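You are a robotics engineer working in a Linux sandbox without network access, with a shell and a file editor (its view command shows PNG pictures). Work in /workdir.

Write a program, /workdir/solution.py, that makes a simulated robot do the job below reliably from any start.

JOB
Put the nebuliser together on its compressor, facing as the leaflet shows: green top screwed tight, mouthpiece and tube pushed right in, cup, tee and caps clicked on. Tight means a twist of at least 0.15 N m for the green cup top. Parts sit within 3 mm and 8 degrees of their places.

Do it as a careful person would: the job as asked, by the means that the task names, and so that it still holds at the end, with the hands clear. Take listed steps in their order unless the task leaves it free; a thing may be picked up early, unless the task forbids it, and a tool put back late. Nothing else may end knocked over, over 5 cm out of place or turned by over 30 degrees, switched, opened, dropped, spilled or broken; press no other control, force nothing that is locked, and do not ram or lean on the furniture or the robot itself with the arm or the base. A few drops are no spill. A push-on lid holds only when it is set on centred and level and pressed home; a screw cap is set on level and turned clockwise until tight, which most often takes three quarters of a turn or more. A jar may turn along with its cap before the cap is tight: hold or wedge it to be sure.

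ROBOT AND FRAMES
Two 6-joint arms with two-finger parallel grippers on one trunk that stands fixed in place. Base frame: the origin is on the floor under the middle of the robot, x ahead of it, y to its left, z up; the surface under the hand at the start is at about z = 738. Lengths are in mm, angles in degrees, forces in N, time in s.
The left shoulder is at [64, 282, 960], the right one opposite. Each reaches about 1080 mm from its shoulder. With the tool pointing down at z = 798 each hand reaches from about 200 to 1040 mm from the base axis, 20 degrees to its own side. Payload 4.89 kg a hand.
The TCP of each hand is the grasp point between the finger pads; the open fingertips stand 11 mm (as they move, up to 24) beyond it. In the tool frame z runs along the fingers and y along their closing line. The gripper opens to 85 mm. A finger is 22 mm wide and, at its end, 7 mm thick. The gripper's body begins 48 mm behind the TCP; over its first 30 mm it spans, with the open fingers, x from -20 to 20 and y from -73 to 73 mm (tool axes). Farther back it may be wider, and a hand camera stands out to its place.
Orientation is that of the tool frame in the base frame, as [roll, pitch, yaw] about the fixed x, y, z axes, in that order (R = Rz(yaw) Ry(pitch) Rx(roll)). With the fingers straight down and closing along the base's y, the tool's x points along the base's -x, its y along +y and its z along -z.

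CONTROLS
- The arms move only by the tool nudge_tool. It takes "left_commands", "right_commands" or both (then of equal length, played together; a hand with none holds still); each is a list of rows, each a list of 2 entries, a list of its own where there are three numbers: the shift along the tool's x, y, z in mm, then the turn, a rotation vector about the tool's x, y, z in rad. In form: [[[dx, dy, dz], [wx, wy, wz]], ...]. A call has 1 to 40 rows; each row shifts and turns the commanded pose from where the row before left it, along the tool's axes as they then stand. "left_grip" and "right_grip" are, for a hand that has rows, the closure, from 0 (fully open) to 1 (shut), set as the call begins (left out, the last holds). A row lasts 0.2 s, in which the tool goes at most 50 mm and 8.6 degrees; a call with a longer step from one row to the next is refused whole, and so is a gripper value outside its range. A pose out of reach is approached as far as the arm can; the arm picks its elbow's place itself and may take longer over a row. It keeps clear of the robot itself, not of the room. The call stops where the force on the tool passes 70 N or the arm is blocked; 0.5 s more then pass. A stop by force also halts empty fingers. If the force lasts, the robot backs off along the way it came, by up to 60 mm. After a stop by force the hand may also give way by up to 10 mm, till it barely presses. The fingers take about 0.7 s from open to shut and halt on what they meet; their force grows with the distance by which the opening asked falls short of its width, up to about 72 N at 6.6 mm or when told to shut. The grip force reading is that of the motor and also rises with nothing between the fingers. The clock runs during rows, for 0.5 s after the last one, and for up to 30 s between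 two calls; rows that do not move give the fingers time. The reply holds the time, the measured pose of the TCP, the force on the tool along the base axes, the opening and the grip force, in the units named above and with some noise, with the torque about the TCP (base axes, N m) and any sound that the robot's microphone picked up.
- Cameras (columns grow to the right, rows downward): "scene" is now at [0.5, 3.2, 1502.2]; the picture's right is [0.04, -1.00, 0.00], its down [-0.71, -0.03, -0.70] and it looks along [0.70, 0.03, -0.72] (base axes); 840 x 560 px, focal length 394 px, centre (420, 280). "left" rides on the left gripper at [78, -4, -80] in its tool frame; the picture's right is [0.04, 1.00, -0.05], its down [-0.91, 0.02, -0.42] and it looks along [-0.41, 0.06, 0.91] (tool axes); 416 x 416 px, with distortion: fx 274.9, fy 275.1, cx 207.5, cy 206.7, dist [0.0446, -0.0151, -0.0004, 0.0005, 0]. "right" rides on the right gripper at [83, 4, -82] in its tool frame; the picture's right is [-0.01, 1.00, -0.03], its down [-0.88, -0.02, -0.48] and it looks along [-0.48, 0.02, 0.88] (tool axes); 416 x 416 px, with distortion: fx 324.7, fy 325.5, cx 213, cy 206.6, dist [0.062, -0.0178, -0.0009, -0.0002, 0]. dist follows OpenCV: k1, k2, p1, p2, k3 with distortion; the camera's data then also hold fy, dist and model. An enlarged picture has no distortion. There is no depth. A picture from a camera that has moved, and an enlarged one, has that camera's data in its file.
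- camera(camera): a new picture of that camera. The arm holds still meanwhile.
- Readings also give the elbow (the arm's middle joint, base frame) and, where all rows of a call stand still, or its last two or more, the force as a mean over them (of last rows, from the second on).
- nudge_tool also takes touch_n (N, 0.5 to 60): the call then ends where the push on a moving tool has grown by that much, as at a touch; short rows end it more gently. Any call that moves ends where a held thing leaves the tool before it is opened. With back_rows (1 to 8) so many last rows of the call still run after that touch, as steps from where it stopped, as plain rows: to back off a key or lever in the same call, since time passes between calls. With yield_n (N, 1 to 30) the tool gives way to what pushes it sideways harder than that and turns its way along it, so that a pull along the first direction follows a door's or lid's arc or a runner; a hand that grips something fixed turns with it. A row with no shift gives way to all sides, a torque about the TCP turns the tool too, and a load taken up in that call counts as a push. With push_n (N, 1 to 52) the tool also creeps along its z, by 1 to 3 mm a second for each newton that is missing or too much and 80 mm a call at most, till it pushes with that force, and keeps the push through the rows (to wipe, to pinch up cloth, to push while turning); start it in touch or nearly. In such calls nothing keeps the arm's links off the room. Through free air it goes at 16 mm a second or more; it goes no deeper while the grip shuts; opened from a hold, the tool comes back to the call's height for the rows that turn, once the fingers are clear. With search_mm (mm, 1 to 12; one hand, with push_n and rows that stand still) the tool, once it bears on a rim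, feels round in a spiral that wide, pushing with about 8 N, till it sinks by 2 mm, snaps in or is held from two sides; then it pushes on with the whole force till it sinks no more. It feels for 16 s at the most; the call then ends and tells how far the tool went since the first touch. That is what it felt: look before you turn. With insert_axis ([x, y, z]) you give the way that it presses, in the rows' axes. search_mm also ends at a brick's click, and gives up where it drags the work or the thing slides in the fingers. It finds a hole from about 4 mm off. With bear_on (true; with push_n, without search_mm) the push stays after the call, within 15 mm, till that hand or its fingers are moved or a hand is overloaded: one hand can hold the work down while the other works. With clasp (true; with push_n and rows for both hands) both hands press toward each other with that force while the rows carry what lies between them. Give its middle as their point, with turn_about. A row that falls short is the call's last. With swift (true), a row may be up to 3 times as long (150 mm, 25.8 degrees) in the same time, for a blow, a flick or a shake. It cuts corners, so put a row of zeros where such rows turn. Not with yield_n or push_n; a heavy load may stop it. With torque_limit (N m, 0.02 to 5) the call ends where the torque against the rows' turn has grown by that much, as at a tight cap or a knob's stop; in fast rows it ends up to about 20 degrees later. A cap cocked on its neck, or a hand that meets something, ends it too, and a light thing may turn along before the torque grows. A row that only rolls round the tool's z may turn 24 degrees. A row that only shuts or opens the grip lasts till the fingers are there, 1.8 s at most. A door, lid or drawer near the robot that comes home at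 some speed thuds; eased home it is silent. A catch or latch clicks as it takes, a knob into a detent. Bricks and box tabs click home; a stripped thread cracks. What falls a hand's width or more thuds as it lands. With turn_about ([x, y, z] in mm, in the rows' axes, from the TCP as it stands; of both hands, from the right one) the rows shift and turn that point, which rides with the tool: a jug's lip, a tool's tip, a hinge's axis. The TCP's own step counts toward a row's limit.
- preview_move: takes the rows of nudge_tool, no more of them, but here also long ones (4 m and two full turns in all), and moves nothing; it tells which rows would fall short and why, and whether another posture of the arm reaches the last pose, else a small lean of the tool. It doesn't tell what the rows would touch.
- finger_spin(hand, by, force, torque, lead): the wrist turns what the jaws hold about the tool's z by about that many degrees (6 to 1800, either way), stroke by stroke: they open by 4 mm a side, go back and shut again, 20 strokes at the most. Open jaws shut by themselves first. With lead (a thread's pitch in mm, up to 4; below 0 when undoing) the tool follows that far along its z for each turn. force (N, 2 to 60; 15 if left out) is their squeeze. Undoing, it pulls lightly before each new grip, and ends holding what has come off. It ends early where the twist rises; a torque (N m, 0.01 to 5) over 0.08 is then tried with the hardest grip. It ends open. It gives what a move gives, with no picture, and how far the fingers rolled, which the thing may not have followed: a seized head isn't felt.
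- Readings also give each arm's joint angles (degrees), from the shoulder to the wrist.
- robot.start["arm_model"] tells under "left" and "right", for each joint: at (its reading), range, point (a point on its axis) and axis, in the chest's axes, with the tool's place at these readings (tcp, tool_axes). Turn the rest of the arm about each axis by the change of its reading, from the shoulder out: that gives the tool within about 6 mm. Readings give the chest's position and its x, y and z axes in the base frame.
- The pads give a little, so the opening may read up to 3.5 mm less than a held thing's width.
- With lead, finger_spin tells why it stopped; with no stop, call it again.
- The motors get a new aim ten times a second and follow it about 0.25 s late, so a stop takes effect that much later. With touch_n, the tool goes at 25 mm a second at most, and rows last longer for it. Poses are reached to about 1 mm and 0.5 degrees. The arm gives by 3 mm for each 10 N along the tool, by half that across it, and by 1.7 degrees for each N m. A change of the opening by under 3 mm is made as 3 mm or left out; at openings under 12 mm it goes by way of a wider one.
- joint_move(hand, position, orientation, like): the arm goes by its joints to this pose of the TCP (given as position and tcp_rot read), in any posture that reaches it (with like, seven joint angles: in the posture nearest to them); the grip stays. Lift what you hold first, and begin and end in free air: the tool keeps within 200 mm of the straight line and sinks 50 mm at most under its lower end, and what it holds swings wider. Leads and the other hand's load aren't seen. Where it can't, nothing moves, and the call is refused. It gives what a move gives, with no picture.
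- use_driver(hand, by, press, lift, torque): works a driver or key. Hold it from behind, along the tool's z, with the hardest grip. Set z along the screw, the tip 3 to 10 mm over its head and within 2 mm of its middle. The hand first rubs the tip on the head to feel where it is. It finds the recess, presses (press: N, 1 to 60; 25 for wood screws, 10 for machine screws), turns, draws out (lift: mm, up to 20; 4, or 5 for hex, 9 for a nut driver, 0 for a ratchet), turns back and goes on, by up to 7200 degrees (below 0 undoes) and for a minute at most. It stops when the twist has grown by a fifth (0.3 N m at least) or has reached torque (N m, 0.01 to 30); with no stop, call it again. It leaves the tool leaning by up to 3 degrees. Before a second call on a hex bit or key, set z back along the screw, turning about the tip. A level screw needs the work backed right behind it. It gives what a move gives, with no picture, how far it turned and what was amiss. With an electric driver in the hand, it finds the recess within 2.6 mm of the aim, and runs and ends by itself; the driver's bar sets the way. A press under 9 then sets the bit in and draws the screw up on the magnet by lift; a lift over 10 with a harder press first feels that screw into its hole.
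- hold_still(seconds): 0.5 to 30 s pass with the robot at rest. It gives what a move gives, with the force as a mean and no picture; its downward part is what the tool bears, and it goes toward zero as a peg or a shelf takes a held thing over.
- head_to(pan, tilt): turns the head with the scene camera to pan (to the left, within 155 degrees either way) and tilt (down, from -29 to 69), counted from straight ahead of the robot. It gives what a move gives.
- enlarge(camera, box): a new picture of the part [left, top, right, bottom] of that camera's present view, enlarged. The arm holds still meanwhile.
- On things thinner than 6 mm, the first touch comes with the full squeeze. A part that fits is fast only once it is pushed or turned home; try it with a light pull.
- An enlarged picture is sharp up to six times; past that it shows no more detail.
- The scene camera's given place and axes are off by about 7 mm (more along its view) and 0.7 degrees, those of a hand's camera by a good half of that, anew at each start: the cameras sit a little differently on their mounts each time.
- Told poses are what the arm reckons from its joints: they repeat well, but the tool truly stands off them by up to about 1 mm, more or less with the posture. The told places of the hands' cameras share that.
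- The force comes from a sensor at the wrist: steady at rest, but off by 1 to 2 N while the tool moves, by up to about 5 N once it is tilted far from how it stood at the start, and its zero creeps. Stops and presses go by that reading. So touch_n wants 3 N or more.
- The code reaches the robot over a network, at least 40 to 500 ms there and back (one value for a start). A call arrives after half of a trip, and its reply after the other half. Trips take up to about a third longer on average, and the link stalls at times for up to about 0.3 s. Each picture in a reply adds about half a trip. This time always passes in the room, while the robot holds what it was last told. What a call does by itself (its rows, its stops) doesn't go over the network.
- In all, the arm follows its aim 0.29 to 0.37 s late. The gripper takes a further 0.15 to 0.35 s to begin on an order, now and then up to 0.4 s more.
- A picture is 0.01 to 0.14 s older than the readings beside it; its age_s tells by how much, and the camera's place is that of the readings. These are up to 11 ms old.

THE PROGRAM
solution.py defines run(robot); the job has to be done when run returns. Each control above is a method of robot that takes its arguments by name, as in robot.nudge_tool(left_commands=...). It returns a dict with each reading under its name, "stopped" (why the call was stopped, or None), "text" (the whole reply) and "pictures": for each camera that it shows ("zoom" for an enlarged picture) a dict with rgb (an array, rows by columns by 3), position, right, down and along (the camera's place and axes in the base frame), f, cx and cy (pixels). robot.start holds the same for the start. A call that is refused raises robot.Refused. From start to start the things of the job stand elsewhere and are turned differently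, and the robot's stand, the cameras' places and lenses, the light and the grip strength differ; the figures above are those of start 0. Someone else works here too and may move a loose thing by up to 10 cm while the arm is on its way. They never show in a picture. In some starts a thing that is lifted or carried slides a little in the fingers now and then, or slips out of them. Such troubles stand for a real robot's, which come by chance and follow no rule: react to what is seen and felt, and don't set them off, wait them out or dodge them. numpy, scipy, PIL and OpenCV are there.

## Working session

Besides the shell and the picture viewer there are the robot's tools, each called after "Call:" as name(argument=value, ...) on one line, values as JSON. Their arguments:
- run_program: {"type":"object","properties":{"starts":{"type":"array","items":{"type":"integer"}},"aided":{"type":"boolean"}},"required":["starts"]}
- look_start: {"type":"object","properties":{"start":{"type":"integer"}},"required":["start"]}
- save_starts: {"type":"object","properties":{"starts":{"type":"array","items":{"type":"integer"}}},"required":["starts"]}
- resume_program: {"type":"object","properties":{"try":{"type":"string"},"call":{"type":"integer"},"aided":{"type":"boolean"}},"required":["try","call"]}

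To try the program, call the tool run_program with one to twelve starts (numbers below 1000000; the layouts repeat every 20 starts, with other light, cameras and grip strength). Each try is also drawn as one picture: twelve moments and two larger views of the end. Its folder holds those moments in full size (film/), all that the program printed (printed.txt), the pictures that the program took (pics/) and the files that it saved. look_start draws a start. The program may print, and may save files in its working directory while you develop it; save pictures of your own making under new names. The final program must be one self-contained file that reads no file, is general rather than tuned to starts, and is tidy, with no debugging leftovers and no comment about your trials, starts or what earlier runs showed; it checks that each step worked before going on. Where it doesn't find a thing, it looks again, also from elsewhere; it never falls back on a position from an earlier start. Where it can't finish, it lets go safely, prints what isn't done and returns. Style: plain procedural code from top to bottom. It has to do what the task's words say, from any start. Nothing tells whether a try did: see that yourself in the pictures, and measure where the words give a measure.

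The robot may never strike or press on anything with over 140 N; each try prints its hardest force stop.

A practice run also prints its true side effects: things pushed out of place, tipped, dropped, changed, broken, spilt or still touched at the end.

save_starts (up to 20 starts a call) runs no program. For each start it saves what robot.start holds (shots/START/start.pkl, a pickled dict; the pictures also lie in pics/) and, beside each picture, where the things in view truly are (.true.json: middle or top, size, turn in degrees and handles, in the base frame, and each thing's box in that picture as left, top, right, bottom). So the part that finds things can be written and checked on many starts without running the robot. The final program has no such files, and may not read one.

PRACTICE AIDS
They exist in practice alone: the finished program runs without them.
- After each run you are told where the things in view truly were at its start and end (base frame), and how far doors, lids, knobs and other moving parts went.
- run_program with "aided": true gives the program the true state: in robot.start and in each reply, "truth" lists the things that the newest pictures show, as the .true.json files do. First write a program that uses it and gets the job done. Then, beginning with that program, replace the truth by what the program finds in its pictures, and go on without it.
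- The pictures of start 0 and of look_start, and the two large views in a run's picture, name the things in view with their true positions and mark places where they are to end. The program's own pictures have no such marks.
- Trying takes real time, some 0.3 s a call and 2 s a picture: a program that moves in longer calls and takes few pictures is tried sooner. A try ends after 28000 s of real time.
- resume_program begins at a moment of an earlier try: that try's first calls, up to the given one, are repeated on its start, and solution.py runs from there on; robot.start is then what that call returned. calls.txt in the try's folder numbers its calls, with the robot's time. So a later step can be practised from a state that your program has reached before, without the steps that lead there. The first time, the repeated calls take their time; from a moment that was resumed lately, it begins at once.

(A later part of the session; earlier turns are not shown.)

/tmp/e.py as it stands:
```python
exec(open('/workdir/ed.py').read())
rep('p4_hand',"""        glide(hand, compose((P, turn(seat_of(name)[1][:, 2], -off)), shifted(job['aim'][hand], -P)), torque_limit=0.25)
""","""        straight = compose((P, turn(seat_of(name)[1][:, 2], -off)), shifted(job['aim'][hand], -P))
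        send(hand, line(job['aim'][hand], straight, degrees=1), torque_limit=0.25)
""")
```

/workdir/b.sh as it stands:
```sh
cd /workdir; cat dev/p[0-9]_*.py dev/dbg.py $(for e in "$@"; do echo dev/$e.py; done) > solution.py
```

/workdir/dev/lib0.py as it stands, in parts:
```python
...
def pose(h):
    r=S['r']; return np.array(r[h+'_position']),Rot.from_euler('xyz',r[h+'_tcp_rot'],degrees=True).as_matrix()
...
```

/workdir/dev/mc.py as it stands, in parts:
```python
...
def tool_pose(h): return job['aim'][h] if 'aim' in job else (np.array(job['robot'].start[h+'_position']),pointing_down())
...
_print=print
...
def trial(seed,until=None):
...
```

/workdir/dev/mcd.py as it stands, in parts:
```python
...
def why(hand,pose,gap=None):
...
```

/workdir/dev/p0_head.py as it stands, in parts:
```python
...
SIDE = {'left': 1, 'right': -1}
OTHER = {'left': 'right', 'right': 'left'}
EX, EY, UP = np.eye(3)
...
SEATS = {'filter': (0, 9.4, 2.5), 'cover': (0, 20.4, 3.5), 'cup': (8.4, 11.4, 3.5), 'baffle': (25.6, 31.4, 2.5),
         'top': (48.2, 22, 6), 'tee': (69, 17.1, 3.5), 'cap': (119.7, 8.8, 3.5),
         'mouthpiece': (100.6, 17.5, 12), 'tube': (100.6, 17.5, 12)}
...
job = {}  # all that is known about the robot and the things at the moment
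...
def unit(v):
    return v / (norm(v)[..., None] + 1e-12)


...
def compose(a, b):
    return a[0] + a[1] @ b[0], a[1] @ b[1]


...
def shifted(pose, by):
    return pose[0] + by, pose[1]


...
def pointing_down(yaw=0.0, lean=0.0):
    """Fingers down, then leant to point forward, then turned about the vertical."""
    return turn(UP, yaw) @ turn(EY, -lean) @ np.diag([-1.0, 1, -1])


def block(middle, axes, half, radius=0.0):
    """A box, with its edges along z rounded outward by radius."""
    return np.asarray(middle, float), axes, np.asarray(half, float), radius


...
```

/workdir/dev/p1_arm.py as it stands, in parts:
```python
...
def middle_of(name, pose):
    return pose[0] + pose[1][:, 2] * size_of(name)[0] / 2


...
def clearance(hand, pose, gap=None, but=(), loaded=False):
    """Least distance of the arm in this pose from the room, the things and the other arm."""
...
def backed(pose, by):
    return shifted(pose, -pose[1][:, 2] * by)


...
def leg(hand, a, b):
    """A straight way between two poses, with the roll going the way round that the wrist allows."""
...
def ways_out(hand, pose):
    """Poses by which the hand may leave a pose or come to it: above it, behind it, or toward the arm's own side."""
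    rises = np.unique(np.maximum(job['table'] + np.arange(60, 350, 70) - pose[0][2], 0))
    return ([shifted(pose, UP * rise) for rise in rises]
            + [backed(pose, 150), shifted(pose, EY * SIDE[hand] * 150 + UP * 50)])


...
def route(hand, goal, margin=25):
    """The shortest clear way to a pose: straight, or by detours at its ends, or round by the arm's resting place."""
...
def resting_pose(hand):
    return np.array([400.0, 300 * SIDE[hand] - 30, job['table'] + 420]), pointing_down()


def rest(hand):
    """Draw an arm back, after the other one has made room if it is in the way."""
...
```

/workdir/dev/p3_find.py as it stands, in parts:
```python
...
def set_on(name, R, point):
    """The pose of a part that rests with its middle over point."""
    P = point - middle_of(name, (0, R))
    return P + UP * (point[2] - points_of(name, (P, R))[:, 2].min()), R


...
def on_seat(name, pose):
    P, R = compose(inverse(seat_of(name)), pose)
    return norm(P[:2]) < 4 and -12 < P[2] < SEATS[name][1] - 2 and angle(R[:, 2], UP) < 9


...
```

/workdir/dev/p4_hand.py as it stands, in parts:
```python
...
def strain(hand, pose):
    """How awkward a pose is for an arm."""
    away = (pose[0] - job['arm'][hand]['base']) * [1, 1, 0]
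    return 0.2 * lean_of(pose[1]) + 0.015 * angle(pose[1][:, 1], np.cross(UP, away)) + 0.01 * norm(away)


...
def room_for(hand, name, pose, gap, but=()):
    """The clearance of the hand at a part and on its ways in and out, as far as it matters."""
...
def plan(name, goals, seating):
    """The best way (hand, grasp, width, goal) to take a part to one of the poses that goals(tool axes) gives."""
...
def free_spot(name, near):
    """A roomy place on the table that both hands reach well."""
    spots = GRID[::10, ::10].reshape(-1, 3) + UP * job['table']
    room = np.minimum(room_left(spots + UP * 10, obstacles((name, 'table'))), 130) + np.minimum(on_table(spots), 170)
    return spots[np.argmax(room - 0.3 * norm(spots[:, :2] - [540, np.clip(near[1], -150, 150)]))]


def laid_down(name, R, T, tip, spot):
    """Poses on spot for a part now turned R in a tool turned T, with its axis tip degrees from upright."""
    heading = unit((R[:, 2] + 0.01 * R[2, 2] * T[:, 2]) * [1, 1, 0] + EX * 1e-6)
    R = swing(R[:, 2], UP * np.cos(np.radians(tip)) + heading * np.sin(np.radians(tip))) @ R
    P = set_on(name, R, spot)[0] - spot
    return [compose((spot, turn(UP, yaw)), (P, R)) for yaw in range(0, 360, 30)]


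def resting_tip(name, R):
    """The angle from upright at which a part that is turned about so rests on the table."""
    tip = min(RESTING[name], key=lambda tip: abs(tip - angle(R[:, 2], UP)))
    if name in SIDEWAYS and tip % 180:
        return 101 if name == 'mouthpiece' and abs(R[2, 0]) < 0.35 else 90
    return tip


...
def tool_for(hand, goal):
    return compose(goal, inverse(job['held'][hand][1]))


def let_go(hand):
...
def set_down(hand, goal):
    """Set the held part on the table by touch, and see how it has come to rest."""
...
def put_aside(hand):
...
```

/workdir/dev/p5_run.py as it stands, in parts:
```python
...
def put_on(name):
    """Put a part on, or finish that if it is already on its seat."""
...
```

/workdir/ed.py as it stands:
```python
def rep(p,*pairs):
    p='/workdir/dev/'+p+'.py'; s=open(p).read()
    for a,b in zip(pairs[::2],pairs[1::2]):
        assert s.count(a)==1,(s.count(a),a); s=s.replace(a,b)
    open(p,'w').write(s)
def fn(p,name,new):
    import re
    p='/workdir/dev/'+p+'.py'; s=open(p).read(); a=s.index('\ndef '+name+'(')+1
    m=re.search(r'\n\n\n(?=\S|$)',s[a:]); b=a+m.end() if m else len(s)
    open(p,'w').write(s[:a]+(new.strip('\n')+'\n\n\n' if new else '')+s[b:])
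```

View /tmp/v40.png

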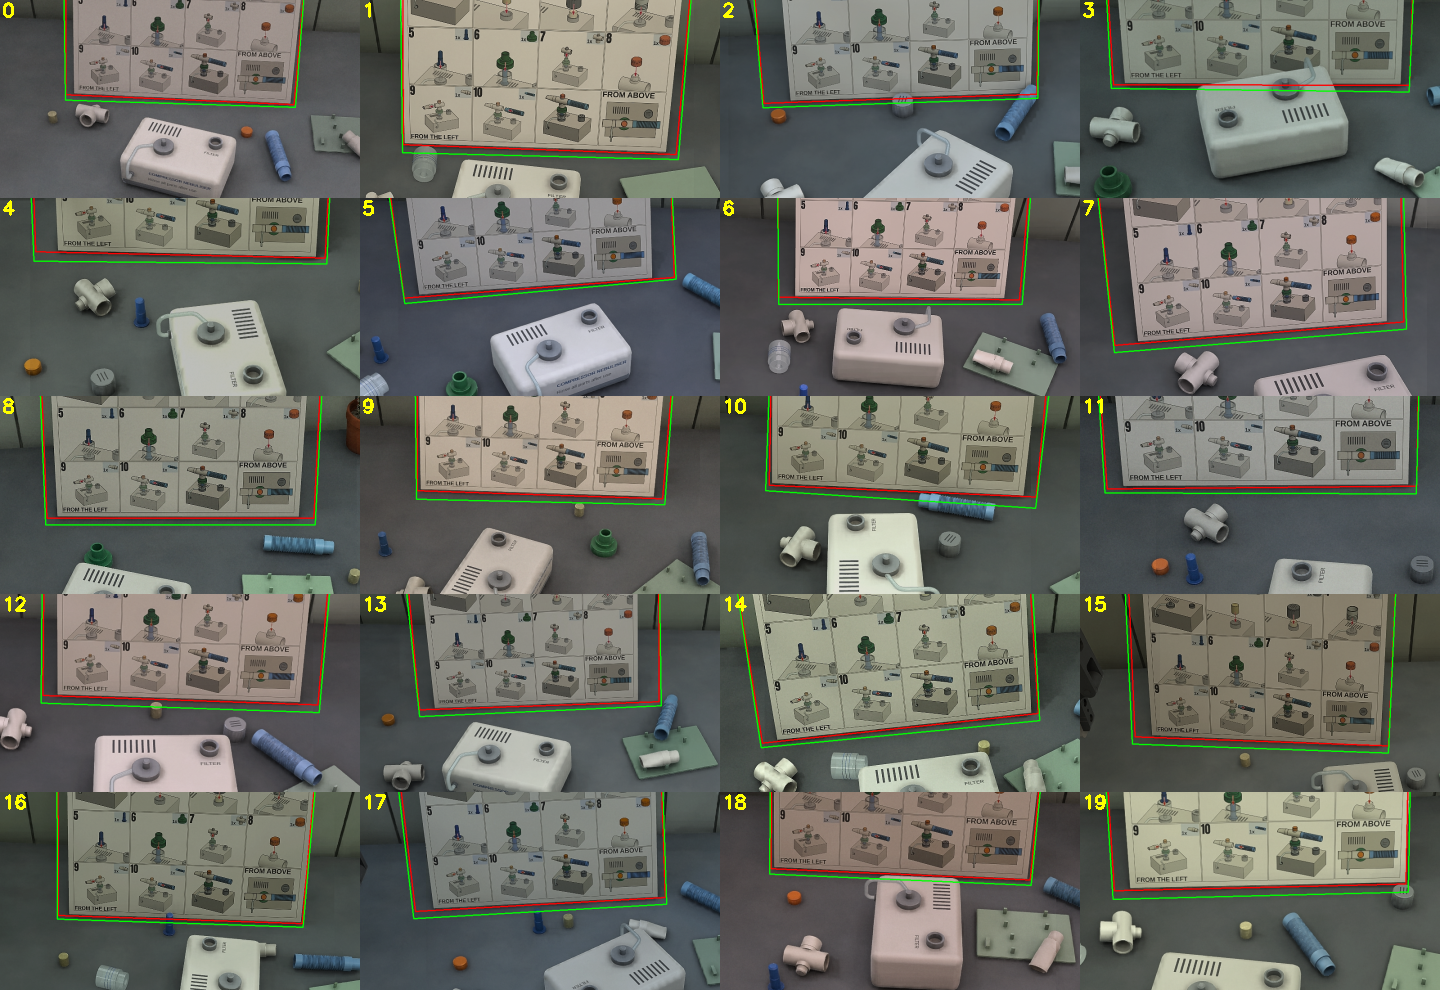

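```bash
cd /workdir && cat dev/mc.py && cat dev/p4_hand.py
```

```text
# offline kinematic Monte Carlo of planner + routes: python dev/mc.py first last [v]
import os; os.environ['OMP_NUM_THREADS']='1'; os.environ['OPENBLAS_NUM_THREADS']='1'
import pickle,json,time,sys,glob,traceback
for f in 'p0_head p1_arm p2_fit p3_find p4_hand p5_run'.split(): exec(compile(open(f'/workdir/dev/{f}.py').read(),f,'exec'))
np.set_printoptions(precision=2,suppress=True,linewidth=170)
class Fake:
    class Refused(Exception): pass
FILES=sorted(glob.glob('/workdir/runs/026_*/job_filter.pkl')+glob.glob('/workdir/runs/028_start21*/job_filter.pkl'))
GAP={}; TRUE={}; LOG=[]
def reading(h,n): return np.array(GAP[h]) if n=='finger_gap' else np.zeros(7 if n=='joint angles' else 3)
def tool_pose(h): return job['aim'][h] if 'aim' in job else (np.array(job['robot'].start[h+'_position']),pointing_down())
def send(h,poses,**o):
    for p in poses[-1:]:
        if posture(h,p) is None and apart(p,job['aim'][h])>1: LOG.append('(reach in %s)'%'<'.join(f.name for f in traceback.extract_stack()[-2:-5:-1]))
    job['aim'][h]=poses[-1]
    if h+'_grip' in o: GAP[h]=FULL_GAP*(1-o[h+'_grip'])
    return {'stopped':None}
def in_reach(h,p): return True
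def fit(name,pose,*a,**k): return pose,0.8
def close_up(h,point,width): return {'told':compose(tool_pose(h),job['mount'][h]),'balls':np.zeros((0,4))}
def follow_compressor(s): pass
def advance(h,goal,*a): job['aim'][h]=goal; job['clicks due']=0 if not job['held'][h] else job['clicks due']; return 0
def close_on(h,n,g,w): send(h,[g]); GAP[h]=w; tare(h)
def screw(h,a): pass
def tighten(h,n): return True
def recognise(name,shots,point,reach): TRUE[name]=job['poses'].get(name,TRUE[name]); return TRUE[name],0.8
def survey():
    for h in HANDS:
        if job['held'][h]: put_aside(h)
    for h in HANDS: rest(h)
    for n in SEATS:
        if n not in job['poses']: job['poses'][n]=TRUE[n]
def free(n,pose):
    if n=='compressor':
        b=blocks_of(n,pose)[0]; pts=b[0]+np.array([(x,y,z) for x in np.linspace(-1,1,13) for y in np.linspace(-1,1,9) for z in(-.9,-.5,0,1)])*CASE_HALF*job['scale']@b[1].T
    else: pts=points_of(n,pose)[::5]
    m,A,h,_=job['room']['leaflet']; q=(pts-m)@A
    if ((q[:,0]>0)&(abs(q[:,1])<h[1]+30)).any(): return False
    return room_left(pts,obstacles((n,'table'))).min()>20 and on_table(pts).min()>40 and pts[:,0].min()>360 and pts[:,0].max()<975 and abs(pts[:,1]).max()<490
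def setup(seed):
    rng=np.random.default_rng(seed); f=FILES[seed%20]
    r=Fake(); r.start=pickle.load(open(f'/workdir/shots/{seed%20}/start.pkl','rb')); GAP.update(left=85,right=85); begin(r)
    job.update(pickle.load(open(f,'rb'))); job['done']=[]; job['aim']={h:resting_pose(h) for h in HANDS}; job['clicks due']=0
    job['poses']['filter']=np.array([rng.uniform(480,950),rng.uniform(-300,380),job['table']]),np.eye(3)
    for n in ['filter','compressor']+list(SEATS)+['compressor']:
        P,R=job['poses'][n]
        if n in SIDEWAYS and rng.random()<.4: continue
        for k in range(200):
            d=np.r_[rng.uniform(-1,1,2)*(50 if n=='compressor' else 90+k),0]; Y=turn(UP,rng.uniform(0,360))
            if n=='compressor': m=on_compressor(*CASE_MIDDLE); pose=(m+d+Y@(P-m),Y@R)
            else: pose=set_on(n,Y@R,np.r_[middle_of(n,(P,R))[:2],job['table']]+d)
            if free(n,pose): job['poses'][n]=pose; break
    TRUE.clear(); TRUE.update(job['poses']); LOG.clear()
_print=print
def print(*a): LOG.append(' '.join(map(str,a)))
def trial(seed,until=None):
    setup(seed)
    for n in SEATS:
        if not examine(n,foot_of(n,job['poses'][n]),18): LOG.append('UNSEEN '+n)
    for step in [*SEATS,'last']:
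        if step==until: return
        if not persevere(step): return 'FAIL '+step
    for h in HANDS: rest(h)
    return 'ok'
if __name__=='__main__' and len(sys.argv)>2:
    for seed in (range(int(sys.argv[1]),int(sys.argv[2])) if sys.argv[1]!='-' else map(int,sys.argv[2:])):
        t=time.time()
        try: res=trial(seed)
        except Exception as e: res='CRASH '+traceback.format_exc()[-400:]
        from itertools import groupby
        _print(seed,res,'%.0fs'%(time.time()-t),'; '.join('%s x%d'%(k,len(list(g))) for k,g in groupby(LOG)),flush=True)
# ---------------------------------------------------------------- choosing a grip

def lean_of(R):
    return angle(R[:, 2], -UP)


def strain(hand, pose):
    """How awkward a pose is for an arm."""
    away = (pose[0] - job['arm'][hand]['base']) * [1, 1, 0]
    return 0.2 * lean_of(pose[1]) + 0.015 * angle(pose[1][:, 1], np.cross(UP, away)) + 0.01 * norm(away)


def grips(name):
    """Ways to close the fingers on a part as it lies: the tool's axes, the width and the points to cover."""
    P, R = job['poses'][name]
    for closing, width, a, b in HOLDS[name]:
        stretch = P + np.linspace(a, b, 25) @ R.T * job['scale']
        across = unit(np.cross(R[:, 2], UP + EX * 0.01)) if closing is None else R @ closing
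        for y, roll, lean in product((across, -across), range(-90, 90, 15) if closing is None else [0],
                                     (0, 6, -6, 12, -12, 24, -24, 36, -36, 44, -44, 52, -52, 60, -60)):
            T = turn(R[:, 2], roll) @ turn(y, lean) @ tool_axes(y * y[2] - UP, y)
            if lean_of(T) < 62 and abs(T[2, 1]) < 0.55:
                yield T, width * job['scale'], stretch


def bites(T, width, stretch, floors):
    """Places for the fingertips that stay above the floors (normal, level), with their merit, the best first."""
    length, along, z = norm(stretch[-1] - stretch[0]), unit(stretch[-1] - stretch[0]), T[:, 2]
    middle = stretch.mean(0)
    stations = np.arange(-(length // 6) - 1, length // 6 + 2) * 3
    tips = (middle + stations[:, None, None] * along + np.array([[7.5], [5], [2.5]]) * z).reshape(-1, 3)
    for up, level in floors:
        lacking = level + 1.8 + 11 * abs(T[:, 0] @ up) + (width / 2 + 12) * abs(T[:, 1] @ up) - tips @ up
        tips -= z * np.maximum(lacking, 0)[:, None] / max(-z @ up, 0.1)
    q = (stretch - tips[:, None]) @ T
    inset = np.minimum(14 - np.abs(q[..., 0]), np.minimum(-q[..., 2], 37 + q[..., 2]))
    hold = np.clip(inset / 6, 0, 1).mean(1) * length
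    merits = 10 * np.log(np.clip(hold, 0.1, min(0.7 * length, 22))) - 0.1 * norm(tips - middle)
    distinct = {tuple(np.round(tips[i])): (merits[i], tips[i]) for i in np.argsort(-merits) if hold[i] > 1.2}
    return list(distinct.values())


def room_for(hand, name, pose, gap, but=()):
    """The clearance of the hand at a part and on its ways in and out, as far as it matters."""
    room = 8
    for there in (pose, backed(pose, 20), backed(pose, 50), shifted(pose, UP * 25), shifted(pose, UP * 60)):
        room = min(room, clearance(hand, there, gap, (name, 'table') + but))
        if room < 1:
            break
    return room


def braces(hand, name):
    """Grasps on the end of the tee's pipe that is opposite a part's seat, easiest first, with the room they need."""
    out, width = seat_of(name)[1][:, 2], PIPE_WIDTH * job['scale']
    point, across = on_compressor(-27 * SIDEWAYS[name], 0, SEATS[name][0]), np.cross(out, UP)
    found = []
    for roll, (lean, side) in product((0, 20, -20, 40, -40, 60, -60),
                                      ((0, -1), (15, -1), (30, -1), (45, -1), (60, -1), (60, 1), (75, 1))):
        T = turn(out, roll) @ turn(across, lean) @ tool_axes(-UP, across * side)
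        grasp = backed((point, T), tip_reach(width) - 7)
        if all(clearance(hand, backed(grasp, back), width + 10, (name,)) > 2 for back in (0, 25, 50)):
            balls = arm_balls(hand, grasp, width + 10)
            way_in = [balls[balls[:, 3] > 15] + np.r_[(UP + 3 * SIDE[hand] * EY) * rise - T[:, 2] * 50, 0]
                      for rise in (0, 25, 50)]
            found.append((grasp, np.vstack([balls] + way_in)))
    return sorted(found, key=lambda option: strain(hand, option[0]))


def plan(name, goals, seating):
    """The best way (hand, grasp, width, goal) to take a part to one of the poses that goals(tool axes) gives."""
    pose = job['poses'][name]
    points, options = points_of(name, pose), []
    most_lean = 62 if not seating else 2 if name == 'top' else 26
    under = tuple(part for part in job['done'] if seating and name not in SIDEWAYS and
                  norm((seat_of(part)[0] - seat_of(name)[0])[:2]) < 5)
    for T, width, stretch in grips(name):
        ends = [(goal, (goal[0], goal[1] @ pose[1].T @ T)) for goal in goals(T)]
        ends = [(goal, tool) for goal, tool in ends if lean_of(tool[1]) < most_lean]
        if not ends:
            continue
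        up = pose[1] @ ends[0][0][1][2]
        floors = [(UP, points[:, 2].min())]
        if not seating or name not in SIDEWAYS:
            floors.append((up, (points @ up).min() + (SUNK.get(name, 0) * job['scale'] if seating else -0.5)))
        places = bites(T, width, stretch, floors)[:30 if name in SIDEWAYS else 2]
        for hand in HANDS:
            easiest = sorted(ends, key=lambda end: strain(hand, end[1]))[:12]
            failures = sum(side == hand and norm(rotvec(axes.T @ pose[1].T @ T)) < 0.7 for side, axes in job['failed'])
            cost = strain(hand, (pose[0], T)) + strain(hand, easiest[0][1]) + 3 * failures
            options += [(merit - cost, hand, backed((tip, T), tip_reach(width)), width, easiest)
                        for merit, tip in places if failures < CHANCES]
    helpers = {hand: braces(OTHER[hand], name) for hand in HANDS if seating and name in SIDEWAYS}
    best, best_merit = None, -np.inf
    for merit, hand, grasp, width, ends in sorted(options, key=lambda option: -option[0]):
        if merit <= best_merit:
            break
        room = room_for(hand, name, grasp, width + 10)
        merit -= 1.5 * (8 - room)
        for goal, _ in ends if room >= 1 and merit > best_merit else []:
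            tool = compose(goal, compose(inverse(pose), grasp))
            hover = shifted(tool, goal[1][:, 2] * 40 * seating + UP * 60)
            if posture(hand, hover) and room_for(hand, name, tool, width + 10, under) >= 1:
                between = max([0] + [ball_gap(balls, arm_balls(hand, tool, width + 10))
                                     for _, balls in helpers[hand]]) if helpers else 50
                if between > 20 and merit - 0.3 * max(50 - between, 0) > best_merit:
                    best, best_merit = (hand, grasp, width, goal), merit - 0.3 * max(50 - between, 0)
                break
    return best


def free_spot(name, near):
    """A roomy place on the table that both hands reach well."""
    spots = GRID[::10, ::10].reshape(-1, 3) + UP * job['table']
    room = np.minimum(room_left(spots + UP * 10, obstacles((name, 'table'))), 130) + np.minimum(on_table(spots), 170)
    return spots[np.argmax(room - 0.3 * norm(spots[:, :2] - [540, np.clip(near[1], -150, 150)]))]


def laid_down(name, R, T, tip, spot):
    """Poses on spot for a part now turned R in a tool turned T, with its axis tip degrees from upright."""
    heading = unit((R[:, 2] + 0.01 * R[2, 2] * T[:, 2]) * [1, 1, 0] + EX * 1e-6)
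    R = swing(R[:, 2], UP * np.cos(np.radians(tip)) + heading * np.sin(np.radians(tip))) @ R
    P = set_on(name, R, spot)[0] - spot
    return [compose((spot, turn(UP, yaw)), (P, R)) for yaw in range(0, 360, 30)]


def resting_tip(name, R):
    """The angle from upright at which a part that is turned about so rests on the table."""
    tip = min(RESTING[name], key=lambda tip: abs(tip - angle(R[:, 2], UP)))
    if name in SIDEWAYS and tip % 180:
        return 101 if name == 'mouthpiece' and abs(R[2, 0]) < 0.35 else 90
    return tip


def plan_seating(name):
    P, R = seat_of(name)
    seats = [(P, R @ turn(UP, a)) for a in range(0, 360, 180 if name in FACING else 15)]
    return plan(name, lambda T: seats, True)


def plan_righting(name):
    """A way to put a part on a free spot, up to a quarter turn nearer to how it is to sit."""
    P, R = job['poses'][name]
    spot, tip = free_spot(name, P), resting_tip(name, R)
    if tip == {'mouthpiece': 101, 'tube': 90}.get(name, 0):
        return None
    if name == 'mouthpiece':
        flat = [set_on(name, turn(UP, yaw) @ turn(EX, 101) @ turn(UP, roll), spot)
                for yaw in range(0, 360, 30) for roll in (0, 180)]
        way = plan(name, lambda T: flat, False)
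        if way or tip == 0:
            return way
    return plan(name, lambda T: laid_down(name, R, T, 0 if 0 < tip < 110 else 90, spot), False)


def plan_fetching(name):
    """A way to put a part on a free spot as it lies, turned so that the work on it can go on from there."""
    P, R = job['poses'][name]
    goals = []
    for goal in laid_down(name, R, pointing_down(), resting_tip(name, R), free_spot(name, P)):
        job['poses'][name] = goal
        if plan_seating(name) or plan_righting(name):
            goals.append(goal)
    job['poses'][name] = P, R
    way = plan(name, lambda T: goals, False)
    if not way:
        raise Setback(f'no hand can get at the {name}')
    return way


# ---------------------------------------------------------------- handling

def part_view(hand, name, pose):
    length, radius = size_of(name)
    return close_up(hand, middle_of(name, pose), np.hypot(length, 2 * radius) + 30)


def close_on(hand, name, grasp, width):
    """Feel the way in from just behind a grasp, and close the fingers there."""
    tare(hand)
    glide(hand, backed(grasp, 2), 5, touch_n=5)
    if norm(felt(hand)) < 5 and norm(tool_pose(hand)[0] - grasp[0]) < 7:
        settle(hand, grasp)
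        set_gap(hand, width - (9 if name in SIDEWAYS or name == 'tee' else 5.5))
        if -4 < reading(hand, 'finger_gap') - width < 2.5:
            return
        set_gap(hand, width + 10)
    glide(hand, backed(grasp, 50))
    raise Setback(f'the fingers got no hold of the {name}')


def take(name, hand, grasp, width):
    """Take hold of a part, and measure how it sits in the fingers."""
    grip = hand, job['poses'][name][1].T @ grasp[1]
    rest(OTHER[hand])
    set_gap(hand, width + 10)
    job['trying'] = [grip] * CHANCES  # a grip that the hand can't get to is given up at once
    travel(hand, backed(grasp, 50))
    job['trying'] = [grip]
    pose = job['poses'].pop(name)
    seen, share = fit(name, pose, [part_view(hand, name, pose)], FINE, LEVEL)
    if share < 0.45:
        raise Setback(f'the {name} is not where it was')
    close_on(hand, name, shifted(grasp, middle_of(name, seen) - middle_of(name, pose)), width)
    freedom = (LEVEL, np.eye(3)) if abs(pose[1][2, 2]) > 0.996 else (PINCHED, grasp[1])
    job['held'][hand] = name, compose(inverse(tool_pose(hand)), seen)
    seen, _ = fit(name, seen, [part_view(hand, name, seen)], FINE, *freedom)
    job['held'][hand] = name, compose(inverse(tool_pose(hand)), seen)


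def has_slid(hand):
    """Whether the held part has shifted much in the fingers. Its place in them is taken anew if another fits better."""
    name, in_hand = job['held'][hand]
    shots = [part_view(hand, name, compose(tool_pose(hand), in_hand))]
    tool = tool_pose(hand)
    pose = compose(tool, in_hand)
    seen, share = pose, fit(name, pose, shots, FINE[-1:])[1]
    for spreads, firm in ((FINE, PINCHED), (COARSE, SLID)):
        other, better = fit(name, pose, shots, spreads, firm, tool[1])
        if better > share + 0.1:
            seen, share = other, better
    slid = share < 0.5 or apart(pose, seen) > 4.5
    if name in ROLLING:
        rolled = fit(name, seen, shots, FINE * 2, SEATED, seen[1])[0][1]
        seen = seen[0], swing(rolled[:, 2], seen[1][:, 2]) @ rolled
    job['held'][hand] = name, compose(inverse(tool), seen)
    return slid


def tool_for(hand, goal):
    return compose(goal, inverse(job['held'][hand][1]))


def let_go(hand):
    ease(hand)
    if job['held'][hand]:
        name, in_hand = job['held'][hand]
        job['poses'][name], job['held'][hand] = compose(tool_pose(hand), in_hand), None
    set_gap(hand, reading(hand, 'finger_gap') + 11)
    glide(hand, backed(job['aim'][hand], 50), 12)


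def set_down(hand, goal):
    """Set the held part on the table by touch, and see how it has come to rest."""
    name = job['held'][hand][0]
    travel(hand, shifted(tool_for(hand, goal), UP * 35))
    has_slid(hand)
    glide(hand, shifted(tool_for(hand, goal), UP * 14), 4)
    tare(hand)
    advance(hand, tool_for(hand, goal), -UP, 2.5, 5)
    let_go(hand)
    if not examine(name, foot_of(name, goal), 15):
        del job['poses'][name]
        raise Setback(f'the {name} did not stay where it was put')


def put_aside(hand):
    name, in_hand = job['held'][hand]
    P, R = compose(tool_pose(hand), in_hand)
    if on_seat(name, (P, R)):
        return let_go(hand)
    with suppress(Setback):
        rest(OTHER[hand])
    goals = [goal for near in (P, resting_pose(hand)[0])
             for goal in laid_down(name, R, tool_pose(hand)[1], resting_tip(name, R), free_spot(name, near))]
    set_down(hand, max(goals, key=lambda goal: 5 * room_for(hand, name, tool_for(hand, goal), None)
                       - strain(hand, tool_for(hand, goal))))


def hold_before(hand, before, away):
    """Carry the held part near to its seat, and see that it is still held as it was."""
    name = job['held'][hand][0]
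    travel(hand, shifted(tool_for(hand, compose(seat_of(name), before)), away))
    if has_slid(hand) and job['fussy']:
        raise Setback(f'the {name} slid in the fingers')


def bring(name):
    """Get a part into a hand, over the table if it has to be turned, and hold it just before its seat."""
    for _ in range(5):
        for hand in HANDS:
            rest(hand)
        way = plan_seating(name)
        hand, grasp, width, goal = way or plan_righting(name) or plan_fetching(name)
        take(name, hand, grasp, width)
        shift(hand, UP * 40, 10)
        if way:
            break
        set_down(hand, goal)
    else:
        raise Setback(f'the {name} could not be turned the right way')
    before = UP * (SEATS[name][1] * job['scale'] + 5), seat_of(name)[1].T @ goal[1]
    hold_before(hand, before, goal[1][:, 2] * 12 + UP * 60 if name in SIDEWAYS else UP * 50)
    if name in SIDEWAYS:
        follow_compressor([look_from(OTHER[hand], on_compressor(0, 0, 60), 220, 0, 10, 220)])
        hold_before(hand, before, goal[1][:, 2] * 12)
    else:
        follow_compressor([compressor_view(hand)])
    settle(hand, tool_for(hand, compose(seat_of(name), before)))
    tare(hand)
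    return hand


def way_home(hand):
    """The tool's pose with the held part slid right home, and the direction of that."""
    name, in_hand = job['held'][hand]
    way = -seat_of(name)[1][:, 2]
    return shifted(tool_pose(hand), way * ((seat_of(name)[0] - compose(tool_pose(hand), in_hand)[0]) @ way)), way


def push(hand, most):
    """Push the held part toward its place, up to a force; gives how far short it ends."""
    return advance(hand, *way_home(hand), most, 5)


def feel_round(hand):
    """Feel for the opening with a part that has landed on its rim."""
    ease(hand)
    stay(hand, 5, push_n=12, search_mm=5, insert_axis=(way_home(hand)[1] @ job['aim'][hand][1]).tolist())


def withdraw(hand, start):
    """Give up on a part that won't go on, and draw it clear without letting go."""
    ease(hand)
    glide(hand, shifted(start, -15 * way_home(hand)[1]), 4)
    raise Setback(f"the {job['held'][hand][0]} did not slide onto its seat")


def slide_on(hand):
    """Slide the held part down onto its seat with a light push."""
    start, left_over = job['aim'][hand], SEATS[job['held'][hand][0]][2] * job['scale']
    short = push(hand, 7)
    if short > left_over:
        short = push(hand, 14)
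    if short > left_over:
        feel_round(hand)
        short = push(hand, 14)
    if short > left_over or short < -5:
        withdraw(hand, start)


def from_above(point, gap, yaws, leans=(0,)):
    """The hand and the pose that get the fingertips to a point most easily; leaning, they get their low edge there."""
    options = []
    for hand, yaw, lean in product(HANDS, yaws, leans):
        R = pointing_down(yaw, lean)
        pose = point - R @ [11 * np.sign(lean), 0, tip_reach(gap)], R
        room = min(clearance(hand, shifted(pose, UP * rise), gap, tuple(job['poses'])) for rise in (0, 50))
        cost = strain(hand, pose) + 3 * lean + 0.05 * norm(pose[0] - job['aim'][hand][0]) - min(room, 10)
        options.append((cost, hand, pose))
    return min(options, key=lambda option: option[0])[1:]


def press(name):
    """Press a part home with the fingertips, till it clicks if a click is due."""
    gap = 28 * job['scale'] if name == 'cup' else 2
    short = max(job['poses'][name][0][2] - seat_of(name)[0][2], 0)
    hand, home = from_above(seat_of(name)[0] + UP * size_of(name)[0], gap, range(-90, 91, 30), (0, 10, 20))
    rest(OTHER[hand])
    travel(hand, backed(home, short + 30))
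    set_gap(hand, gap)
    settle(hand, backed(home, short + 3))
    tare(hand)
    advance(hand, home, -UP, FIRM if name in CLICKING or job['clicks due'] > 0 else 10, 6)
    ease(hand)
    shift(hand, UP * 40)


def take_seated(name):
    """Take hold of a part that is on its seat; gives the hand."""
    for hand in HANDS:
        rest(hand)
    way = plan(name, lambda T: [job['poses'][name]], True)
    if not way:
        raise Setback(f'no hand can get at the {name}')
    take(name, *way[:3])
    return way[0]


def askew(name):
    """How far a seated part is turned about its axis from facing as the leaflet shows."""
    x, y, _ = job['poses'][name][1][:, 0] @ seat_of(name)[1]
    return (np.degrees(np.arctan2(y, x)) + 90) % 180 - 90


def square_up(name):
    """Turn a seated part straight if it is askew."""
    P, off = job['poses'][name][0], askew(name)
    if abs(off) > 4:
        hand = take_seated(name)
        straight = compose((P, turn(seat_of(name)[1][:, 2], -off)), shifted(job['aim'][hand], -P))
        send(hand, line(job['aim'][hand], straight, degrees=1), torque_limit=0.25)
        let_go(hand)
        inspect(name)
    if abs(askew(name)) > 6:
        raise Setback(f'the {name} is askew')


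def twist(hand):
    return (reading(hand, 'wrist_torque') - job['tare'][hand][1])[2]


def roll(hand, degrees, step, **options):
    P, R = job['aim'][hand]
    angles = np.linspace(0, degrees, int(abs(degrees) / step) + 1)[1:]
    return send(hand, [(P, R @ turn(UP, a)) for a in angles] + [(P, R @ turn(UP, degrees))] * 2, **options)


def tighten(hand, degrees):
    """Twist clockwise by single degrees, till it is tight or the compressor turns along; tells if it is tight."""
    twists = [0, twist(hand)]
    while len(twists) < degrees + 2 and twists[-1] < TIGHT and not 0.3 < twists[-1] < max(twists[:-1]) + 0.01:
        roll(hand, 1, 1)
        twists.append(twist(hand))
    return max(twists) > 0.2


def screw(hand, again):
    """Turn the held top clockwise, stroke by stroke, till it is tight; one that has stuck is first eased back."""
    width = reading(hand, 'finger_gap')
    if again:
        roll(hand, -60, 6)
    for _ in range(36):
        if -SIDE[hand] * reading(hand, 'joint angles')[6] > 90:
            ease(hand)
            set_gap(hand, width + 12)
            roll(hand, -180, 20)
            set_gap(hand, width - 6)
        if (roll(hand, 30, 2.5, push_n=7, torque_limit=0.2)['stopped'] or twist(hand) > 0.15) and tighten(hand, 11):
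            return
    let_go(hand)
    raise Setback('the top did not get tight')


def retighten():
    """Make sure that the top is still tight, by a twist of the tee, with which it turns."""
    width, (x, y, _) = PIPE_WIDTH * job['scale'], job['poses']['compressor'][1][:, 0]
    yaw = np.degrees(np.arctan2(y, x))
    height = SEATS['tube'][0] - 7
    hand, grasp = from_above(on_compressor(0, 0, height), width, (yaw, yaw + 180))
    rest(OTHER[hand])
    set_gap(hand, width + 12)
    travel(hand, backed(grasp, 50))
    follow_compressor([compressor_view(hand)])
    close_on(hand, 'tee', (on_compressor(0, 0, height) + UP * tip_reach(width), grasp[1]), width)
    start, tight = job['aim'][hand], tighten(hand, 7)
    if not tight:
        glide(hand, start)
    let_go(hand)
    if not tight or job['clicks due'] > 0:
        press('cap')
        raise Setback('the top or the tee has come loose')


def brace(hand, name):
    """Hold the tee, clear of the other hand, so that the compressor can't slide or tip when a part is pushed in."""
    width = PIPE_WIDTH * job['scale']
    other = arm_balls(OTHER[hand], way_home(OTHER[hand])[0], 40)
    set_gap(hand, width + 10)
    for grasp, balls in sorted(braces(hand, name), key=lambda option: -min(ball_gap(option[1], other), 42)):
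        if ball_gap(balls, other) > 14 and route(hand, backed(grasp, 50)):
            travel(hand, backed(grasp, 50))
            return close_on(hand, 'tee', grasp, width)
    raise Setback('no hand can hold the tee')


def push_in(hand, again):
    """Push the held part right into the tee while the other hand holds against it."""
    name, start = job['held'][hand][0], job['aim'][hand]
    brace(OTHER[hand], name)
    job['bracing'] = {OTHER[hand]: tool_pose(OTHER[hand])[0]}
    try:
        if push(hand, 22) > SEATS[name][2] * job['scale']:
            feel_round(hand)
        if (push(hand, 28) > 0.8 or again) and push(hand, FIRM - 5) > 8:
            withdraw(hand, start)
        ease(hand)
    finally:
        job['bracing'] = {}
        let_go(OTHER[hand])


def inspect(name):
    """See that a part sits in its place."""
    point = middle_of(name, seat_of(name))
    hand = min(HANDS, key=lambda hand: norm(job['aim'][hand][0] - point))
    shots = two_views(hand, point, 200, 10)
    follow_compressor(shots)
    (P, R), (home, axes) = job['poses'][name], seat_of(name)
    out = axes[:, 2]
    fits = [fit(name, (home + out * short, swing(R[:, 2], out) @ R), shots, firm=SEATED, axes=axes)
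            for short in (0, (P - home) @ out)]
    loose, share = fit(name, (P, R), shots)
    pose, share = max(fits + [(loose, share - 0.1)], key=lambda result: result[1])
    if share < 0.4:
        del job['poses'][name]
        raise Setback(f'the {name} is not seen on its seat')
    job['poses'][name] = straightened(name, pose)
    P, R = compose(inverse(seat_of(name)), pose)
    if P[2] > 1.8 or norm(middle_of(name, pose) - middle_of(name, seat_of(name))) > 2.7 or angle(R[:, 2], UP) > 6:
        raise Setback(f'the {name} is not right home')
```

```bash
cd /workdir && python - <<'E'
s=open('dev/mc.py').read()
if 'LEAFLET' not in s:
    s=s.replace("    job['poses']['filter']=np.array([rng","    m,A,h,_=job['room']['leaflet']; job['room']['leaflet']=block(m+A[:,2]*18,A,[4,235,180])  # LEAFLET\n    job['poses']['filter']=np.array([rng")
    open('dev/mc.py','w').write(s)
E
(timeout 500 python dev/mc.py 600 625 > /tmp/mc600.log &  timeout 500 python dev/mc.py 625 650 > /tmp/mc625.log; wait); cat /tmp/mc600.log /tmp/mc625.log | cut -c1-220 | awk 'NF>3 || $2!="ok"{print} {n++} END{print n" runs"}'; sh b.sh; cat dev/p[0-9]_*.py | awk 'length>120'
```

```text
600 FAIL tube 16s tube: no clear way for the left hand x10
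608 ok 9s tee: no clear way for the left hand x1
50 runs
```

```bash
cd /workdir && cat dev/mcd.py; python dev/mcd.py 600 2>&1 | cut -c1-260 | tail -30
```

```text
import sys; ARG=sys.argv[1:]; sys.argv=sys.argv[:1]
exec(open('/workdir/dev/mc.py').read())
def why(hand,pose,gap=None):
    balls = arm_balls(hand, pose, reading(hand, 'finger_gap') if gap is None else gap)
    if balls is None: return 'reach'
    balls[:, 3] += np.clip(balls[:, 3] - 10, 0, 45) * 0.3
    balls = np.vstack([balls, load_balls(hand, pose)])
    o={n:(room_left(balls[:,:3],blocks_of(n,p))-balls[:,3]) for n,p in job['poses'].items()}
    o.update({n:(room_left(balls[:,:3],[b])-balls[:,3]) for n,b in job['room'].items()})
    n=min(o,key=lambda n:o[n].min())
    return '%s %d ball%d other %d'%(n,o[n].min(),o[n].argmin(),ball_gap(balls,whole_arm(OTHER[hand])))
_travel=travel; NN=[0]
def travel(h,goal):
    try: _travel(h,goal)
    except Setback:
        NN[0]+=1
        if NN[0]<2:
            _print('NOWAY',h,'<'.join(f.name for f in traceback.extract_stack()[-2:-5:-1]),'held',job['held'][h] and job['held'][h][0],'other',job['aim'][OTHER[h]][0].round())
            for tag,p in (('here',job['aim'][h]),('goal',goal)):
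                _print('  ',tag,p[0].round(),p[1][:,2],why(h,p),posture(h,p) and posture(h,p)[0].round(),[int(clearance(h,q,loaded=True)) for q in ways_out(h,p)])
        raise
if __name__=='__main__':
    for s in ARG: NN[0]=0; _print(s,trial(int(s)),LOG[:2])
NOWAY left hold_before<bring<put_on held tube other [ 400. -330. 1157.]
   here [ 756. -191.  809.] [ 0.1   0.01 -0.99] mouthpiece 7 ball31 other 232 [  34.   75.   20.   99.   94. -139.] [7, -999, -999, -999, -999, -999, -28]
   goal [752.  41. 979.] [-0.01  0.11 -0.99] tee 38 ball54 other 328 [ 21.  45.  50.  92.  95. -67.] [38, 59, 121, -999, 181]
600 FAIL tube ['tube: no clear way for the left hand', 'tube: no clear way for the left hand']
```

```bash
cd /workdir && python - <<'E'
exec(open('/workdir/ed.py').read())
fn('p1_arm','ways_out','''def ways_out(hand, pose):
    """Poses by which the hand may leave a pose or come to it: above it, behind it, or toward the arm's side or base."""
    rises = np.unique(np.maximum(job['table'] + np.arange(60, 350, 70) - pose[0][2], 0))
    inward = unit((job['arm'][hand]['base'] - pose[0]) * [1, 1, 0])
    aside = [EY * SIDE[hand] * 150 + UP * 50, inward * 80 + UP * 160]
    return [shifted(pose, by) for by in [*np.outer(rises, UP), *aside]] + [backed(pose, 150)]
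''')
E
cat dev/p[0-9]_*.py | awk 'length>120'; python dev/mcd.py 600 2>&1 | cut -c1-260 | tail -5
(timeout 550 python dev/mc.py 650 700 > /tmp/mc650.log &  timeout 550 python dev/mc.py 700 750 > /tmp/mc700.log; wait); cat /tmp/mc650.log /tmp/mc700.log | cut -c1-220 | awk 'NF>3 || $2!="ok"{print} {n++} END{print n" runs"}'
```

```text
NOWAY left hold_before<bring<put_on held tube other [ 400. -330. 1157.]
   here [ 756. -191.  809.] [ 0.1   0.01 -0.99] mouthpiece 7 ball31 other 232 [  34.   75.   20.   99.   94. -139.] [7, -999, -999, -999, -999, -28, 27, -999]
   goal [752.  41. 979.] [-0.01  0.11 -0.99] tee 38 ball54 other 328 [ 21.  45.  50.  92.  95. -67.] [38, 59, 121, 181, 203, -999]
600 FAIL tube ['tube: no clear way for the left hand', 'tube: no clear way for the left hand']
658 ok 16s tube: no hand can hold the tee x1
665 ok 12s mouthpiece: no hand can hold the tee x1
695 ok 12s tube: no hand can hold the tee x1
697 ok 16s tube: no hand can hold the tee x1
710 ok 14s tube: no hand can hold the tee x1
100 runs
```

```bash
cd /workdir && cat > /tmp/m600.py <<'E'
import sys; sys.argv=sys.argv[:1]
__name__='x'
exec(open('/workdir/dev/mcd.py').read())
trial(600,'tube'); job['failed']=[]
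try: put_on('tube')
except Setback as e: _print(e)
h='left'; here=job['aim'][h]
_print({n:middle_of(n,p).round() if n in SEATS else p[0].round() for n,p in job['poses'].items()})
for o in ways_out(h,here)[-3:-1]:
    for p in leg(h,here,o): _print(p[0].round(),why(h,p),round(clearance(h,p,loaded=True)))
    _print()
E
python /tmp/m600.py
```

```text
NOWAY left hold_before<bring<put_on held tube other [ 400. -330. 1157.]
   here [ 756. -191.  809.] [ 0.1   0.01 -0.99] mouthpiece 7 ball31 other 232 [  34.   75.   20.   99.   94. -139.] [7, -999, -999, -999, -999, -28, 27, -999]
   goal [752.  41. 979.] [-0.01  0.11 -0.99] tee 38 ball54 other 328 [ 21.  45.  50.  92.  95. -67.] [38, 59, 121, 181, 203, -999]
no clear way for the left hand
{'compressor': array([755., -37., 804.]), 'rack': array([ 850., -331.,  737.]), 'filter': array([714.,  42., 814.]), 'cover': array([714.,  42., 816.]), 'cup': array([755., -37., 835.]), 'baffle': array([755., -37., 850.]), 'top': array([755., -37., 868.]), 'tee': array([755., -37., 898.]), 'cap': array([755., -37., 924.]), 'mouthpiece': array([756., -81., 900.])}
[ 756. -166.  817.] mouthpiece -16 ball31 other 242 -16
[ 756. -141.  825.] mouthpiece -18 ball34 other 254 -19
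[ 756. -116.  834.] mouthpiece -22 ball32 other 263 -22
[756. -91. 842.] mouthpiece -25 ball30 other 274 -26
[756. -66. 850.] mouthpiece -31 ball14 other 285 -31
[756. -41. 859.] cup -28 ball55 other 298 -28

[ 746. -182.  835.] mouthpiece 5 ball31 other 222 5
[ 736. -173.  862.] mouthpiece 5 ball29 other 210 6
[ 726. -165.  889.] mouthpiece 18 ball28 other 199 18
[ 716. -156.  915.] mouthpiece 23 ball57 other 190 23
[ 706. -147.  942.] mouthpiece 15 ball57 other 185 16
[ 696. -138.  969.] mouthpiece 27 ball58 other 183 27
```

```bash
cd /workdir && python - <<'E'
exec(open('/workdir/ed.py').read())
fn('p4_hand','put_aside','''def put_aside(hand):
    """Leave the held part on its seat or a free spot, or else, if there is no way to one, right under the hand."""
    name, in_hand = job['held'][hand]
    P, R = compose(tool_pose(hand), in_hand)
    if on_seat(name, (P, R)):
        return let_go(hand)
    with suppress(Setback):
        rest(OTHER[hand])
    goal = max((goal for near in (P, resting_pose(hand)[0])
                for goal in laid_down(name, R, tool_pose(hand)[1], resting_tip(name, R), free_spot(name, near))),
               key=lambda goal: 5 * room_for(hand, name, tool_for(hand, goal), None)
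               - strain(hand, tool_for(hand, goal)))
    under = set_on(name, R, np.r_[middle_of(name, (P, R))[:2], job['table']])
    shut_in = not route(hand, shifted(tool_for(hand, goal), UP * 35), 10)
    set_down(hand, under if shut_in and room_for(hand, name, tool_for(hand, under), None) > 0 else goal)
''')
E
cat dev/p[0-9]_*.py | awk 'length>120'; python dev/mc.py - 600 608 658 665 | cut -c1-260; sh b.sh
```

```text
Still running in the background as job /tmp/bash_jobs.1000/1503ab361179 (pid 11837).
```

```bash
cat /tmp/bash_jobs.1000/1503ab361179/stdout /tmp/bash_jobs.1000/1503ab361179/stderr; ps aux --sort=-%cpu | head -5
```

```text
USER       PID %CPU %MEM    VSZ   RSS TTY      STAT START   TIME COMMAND
root         1  0.5  0.3  66400 14028 ?        S<Ll 00:53   4:40 /process_api --firecracker-init --addr 0.0.0.0:2024 --max-ws-buffer-size 32768 --block-local-connections --log-vsock-port 5002 --control-vsock-port 5001 --listen-vsock-port 2024 --tcp-readiness-only --auth-required
root      4902  0.3  0.0      0     0 ?        I    06:10   2:01 [kdamond.0]
```

```bash
cd /workdir && kill -INT 11842; sleep 3; cat /tmp/bash_jobs.1000/1503ab361179/stdout; tail -40 /tmp/bash_jobs.1000/1503ab361179/stderr | cut -c1-200
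```

```text
Traceback (most recent call last):
  File "/workdir/dev/mc.py", line 69, in <module>
    try: res=trial(seed)
             ~~~~~^^^^^^
  File "/workdir/dev/mc.py", line 63, in trial
    if not persevere(step): return 'FAIL '+step
           ~~~~~~~~~^^^^^^
  File "p5_run", line 77, in persevere
  File "p5_run", line 49, in put_on
    for k in range(200):
    
  File "p4_hand", line 288, in bring
  File "p4_hand", line 162, in plan_fetching
  File "p4_hand", line 138, in plan_seating
  File "p4_hand", line 98, in plan
  File "p4_hand", line 47, in room_for
    P,R=job['poses'][n]
                     ^^
  File "p1_arm", line 151, in clearance
  File "p1_arm", line 107, in obstacles
  File "p1_arm", line 100, in blocks_of
  File "p0_head", line 173, in block
KeyboardInterrupt
```

```bash
cd /workdir && python - <<'E'
exec(open('/workdir/ed.py').read())
rep('p4_hand','''    goals = []
    for goal in laid_down(name, R, pointing_down()''','''    goals, failed, job['failed'] = [], job['failed'], []
    for goal in laid_down(name, R, pointing_down()''',
'''    job['poses'][name] = P, R
    way = plan(name, lambda T: goals, False)''','''    job['poses'][name], job['failed'] = (P, R), failed
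    way = plan(name, lambda T: goals, False)''',
'''        set_down(hand, goal)
    else:''','''        set_down(hand, goal)
        job['failed'] = []  # in a new place every grip gets a new chance
    else:''')
E
timeout 400 python dev/mc.py - 600 608 658 665 > /tmp/mcx.log; cut -c1-260 /tmp/mcx.log; sh b.sh
```

```text
600 ok 38s tube: no clear way for the left hand x4
608 ok 10s tee: no clear way for the left hand x1
658 ok 18s tube: no hand can hold the tee x1
665 ok 14s mouthpiece: no hand can hold the tee x1
```

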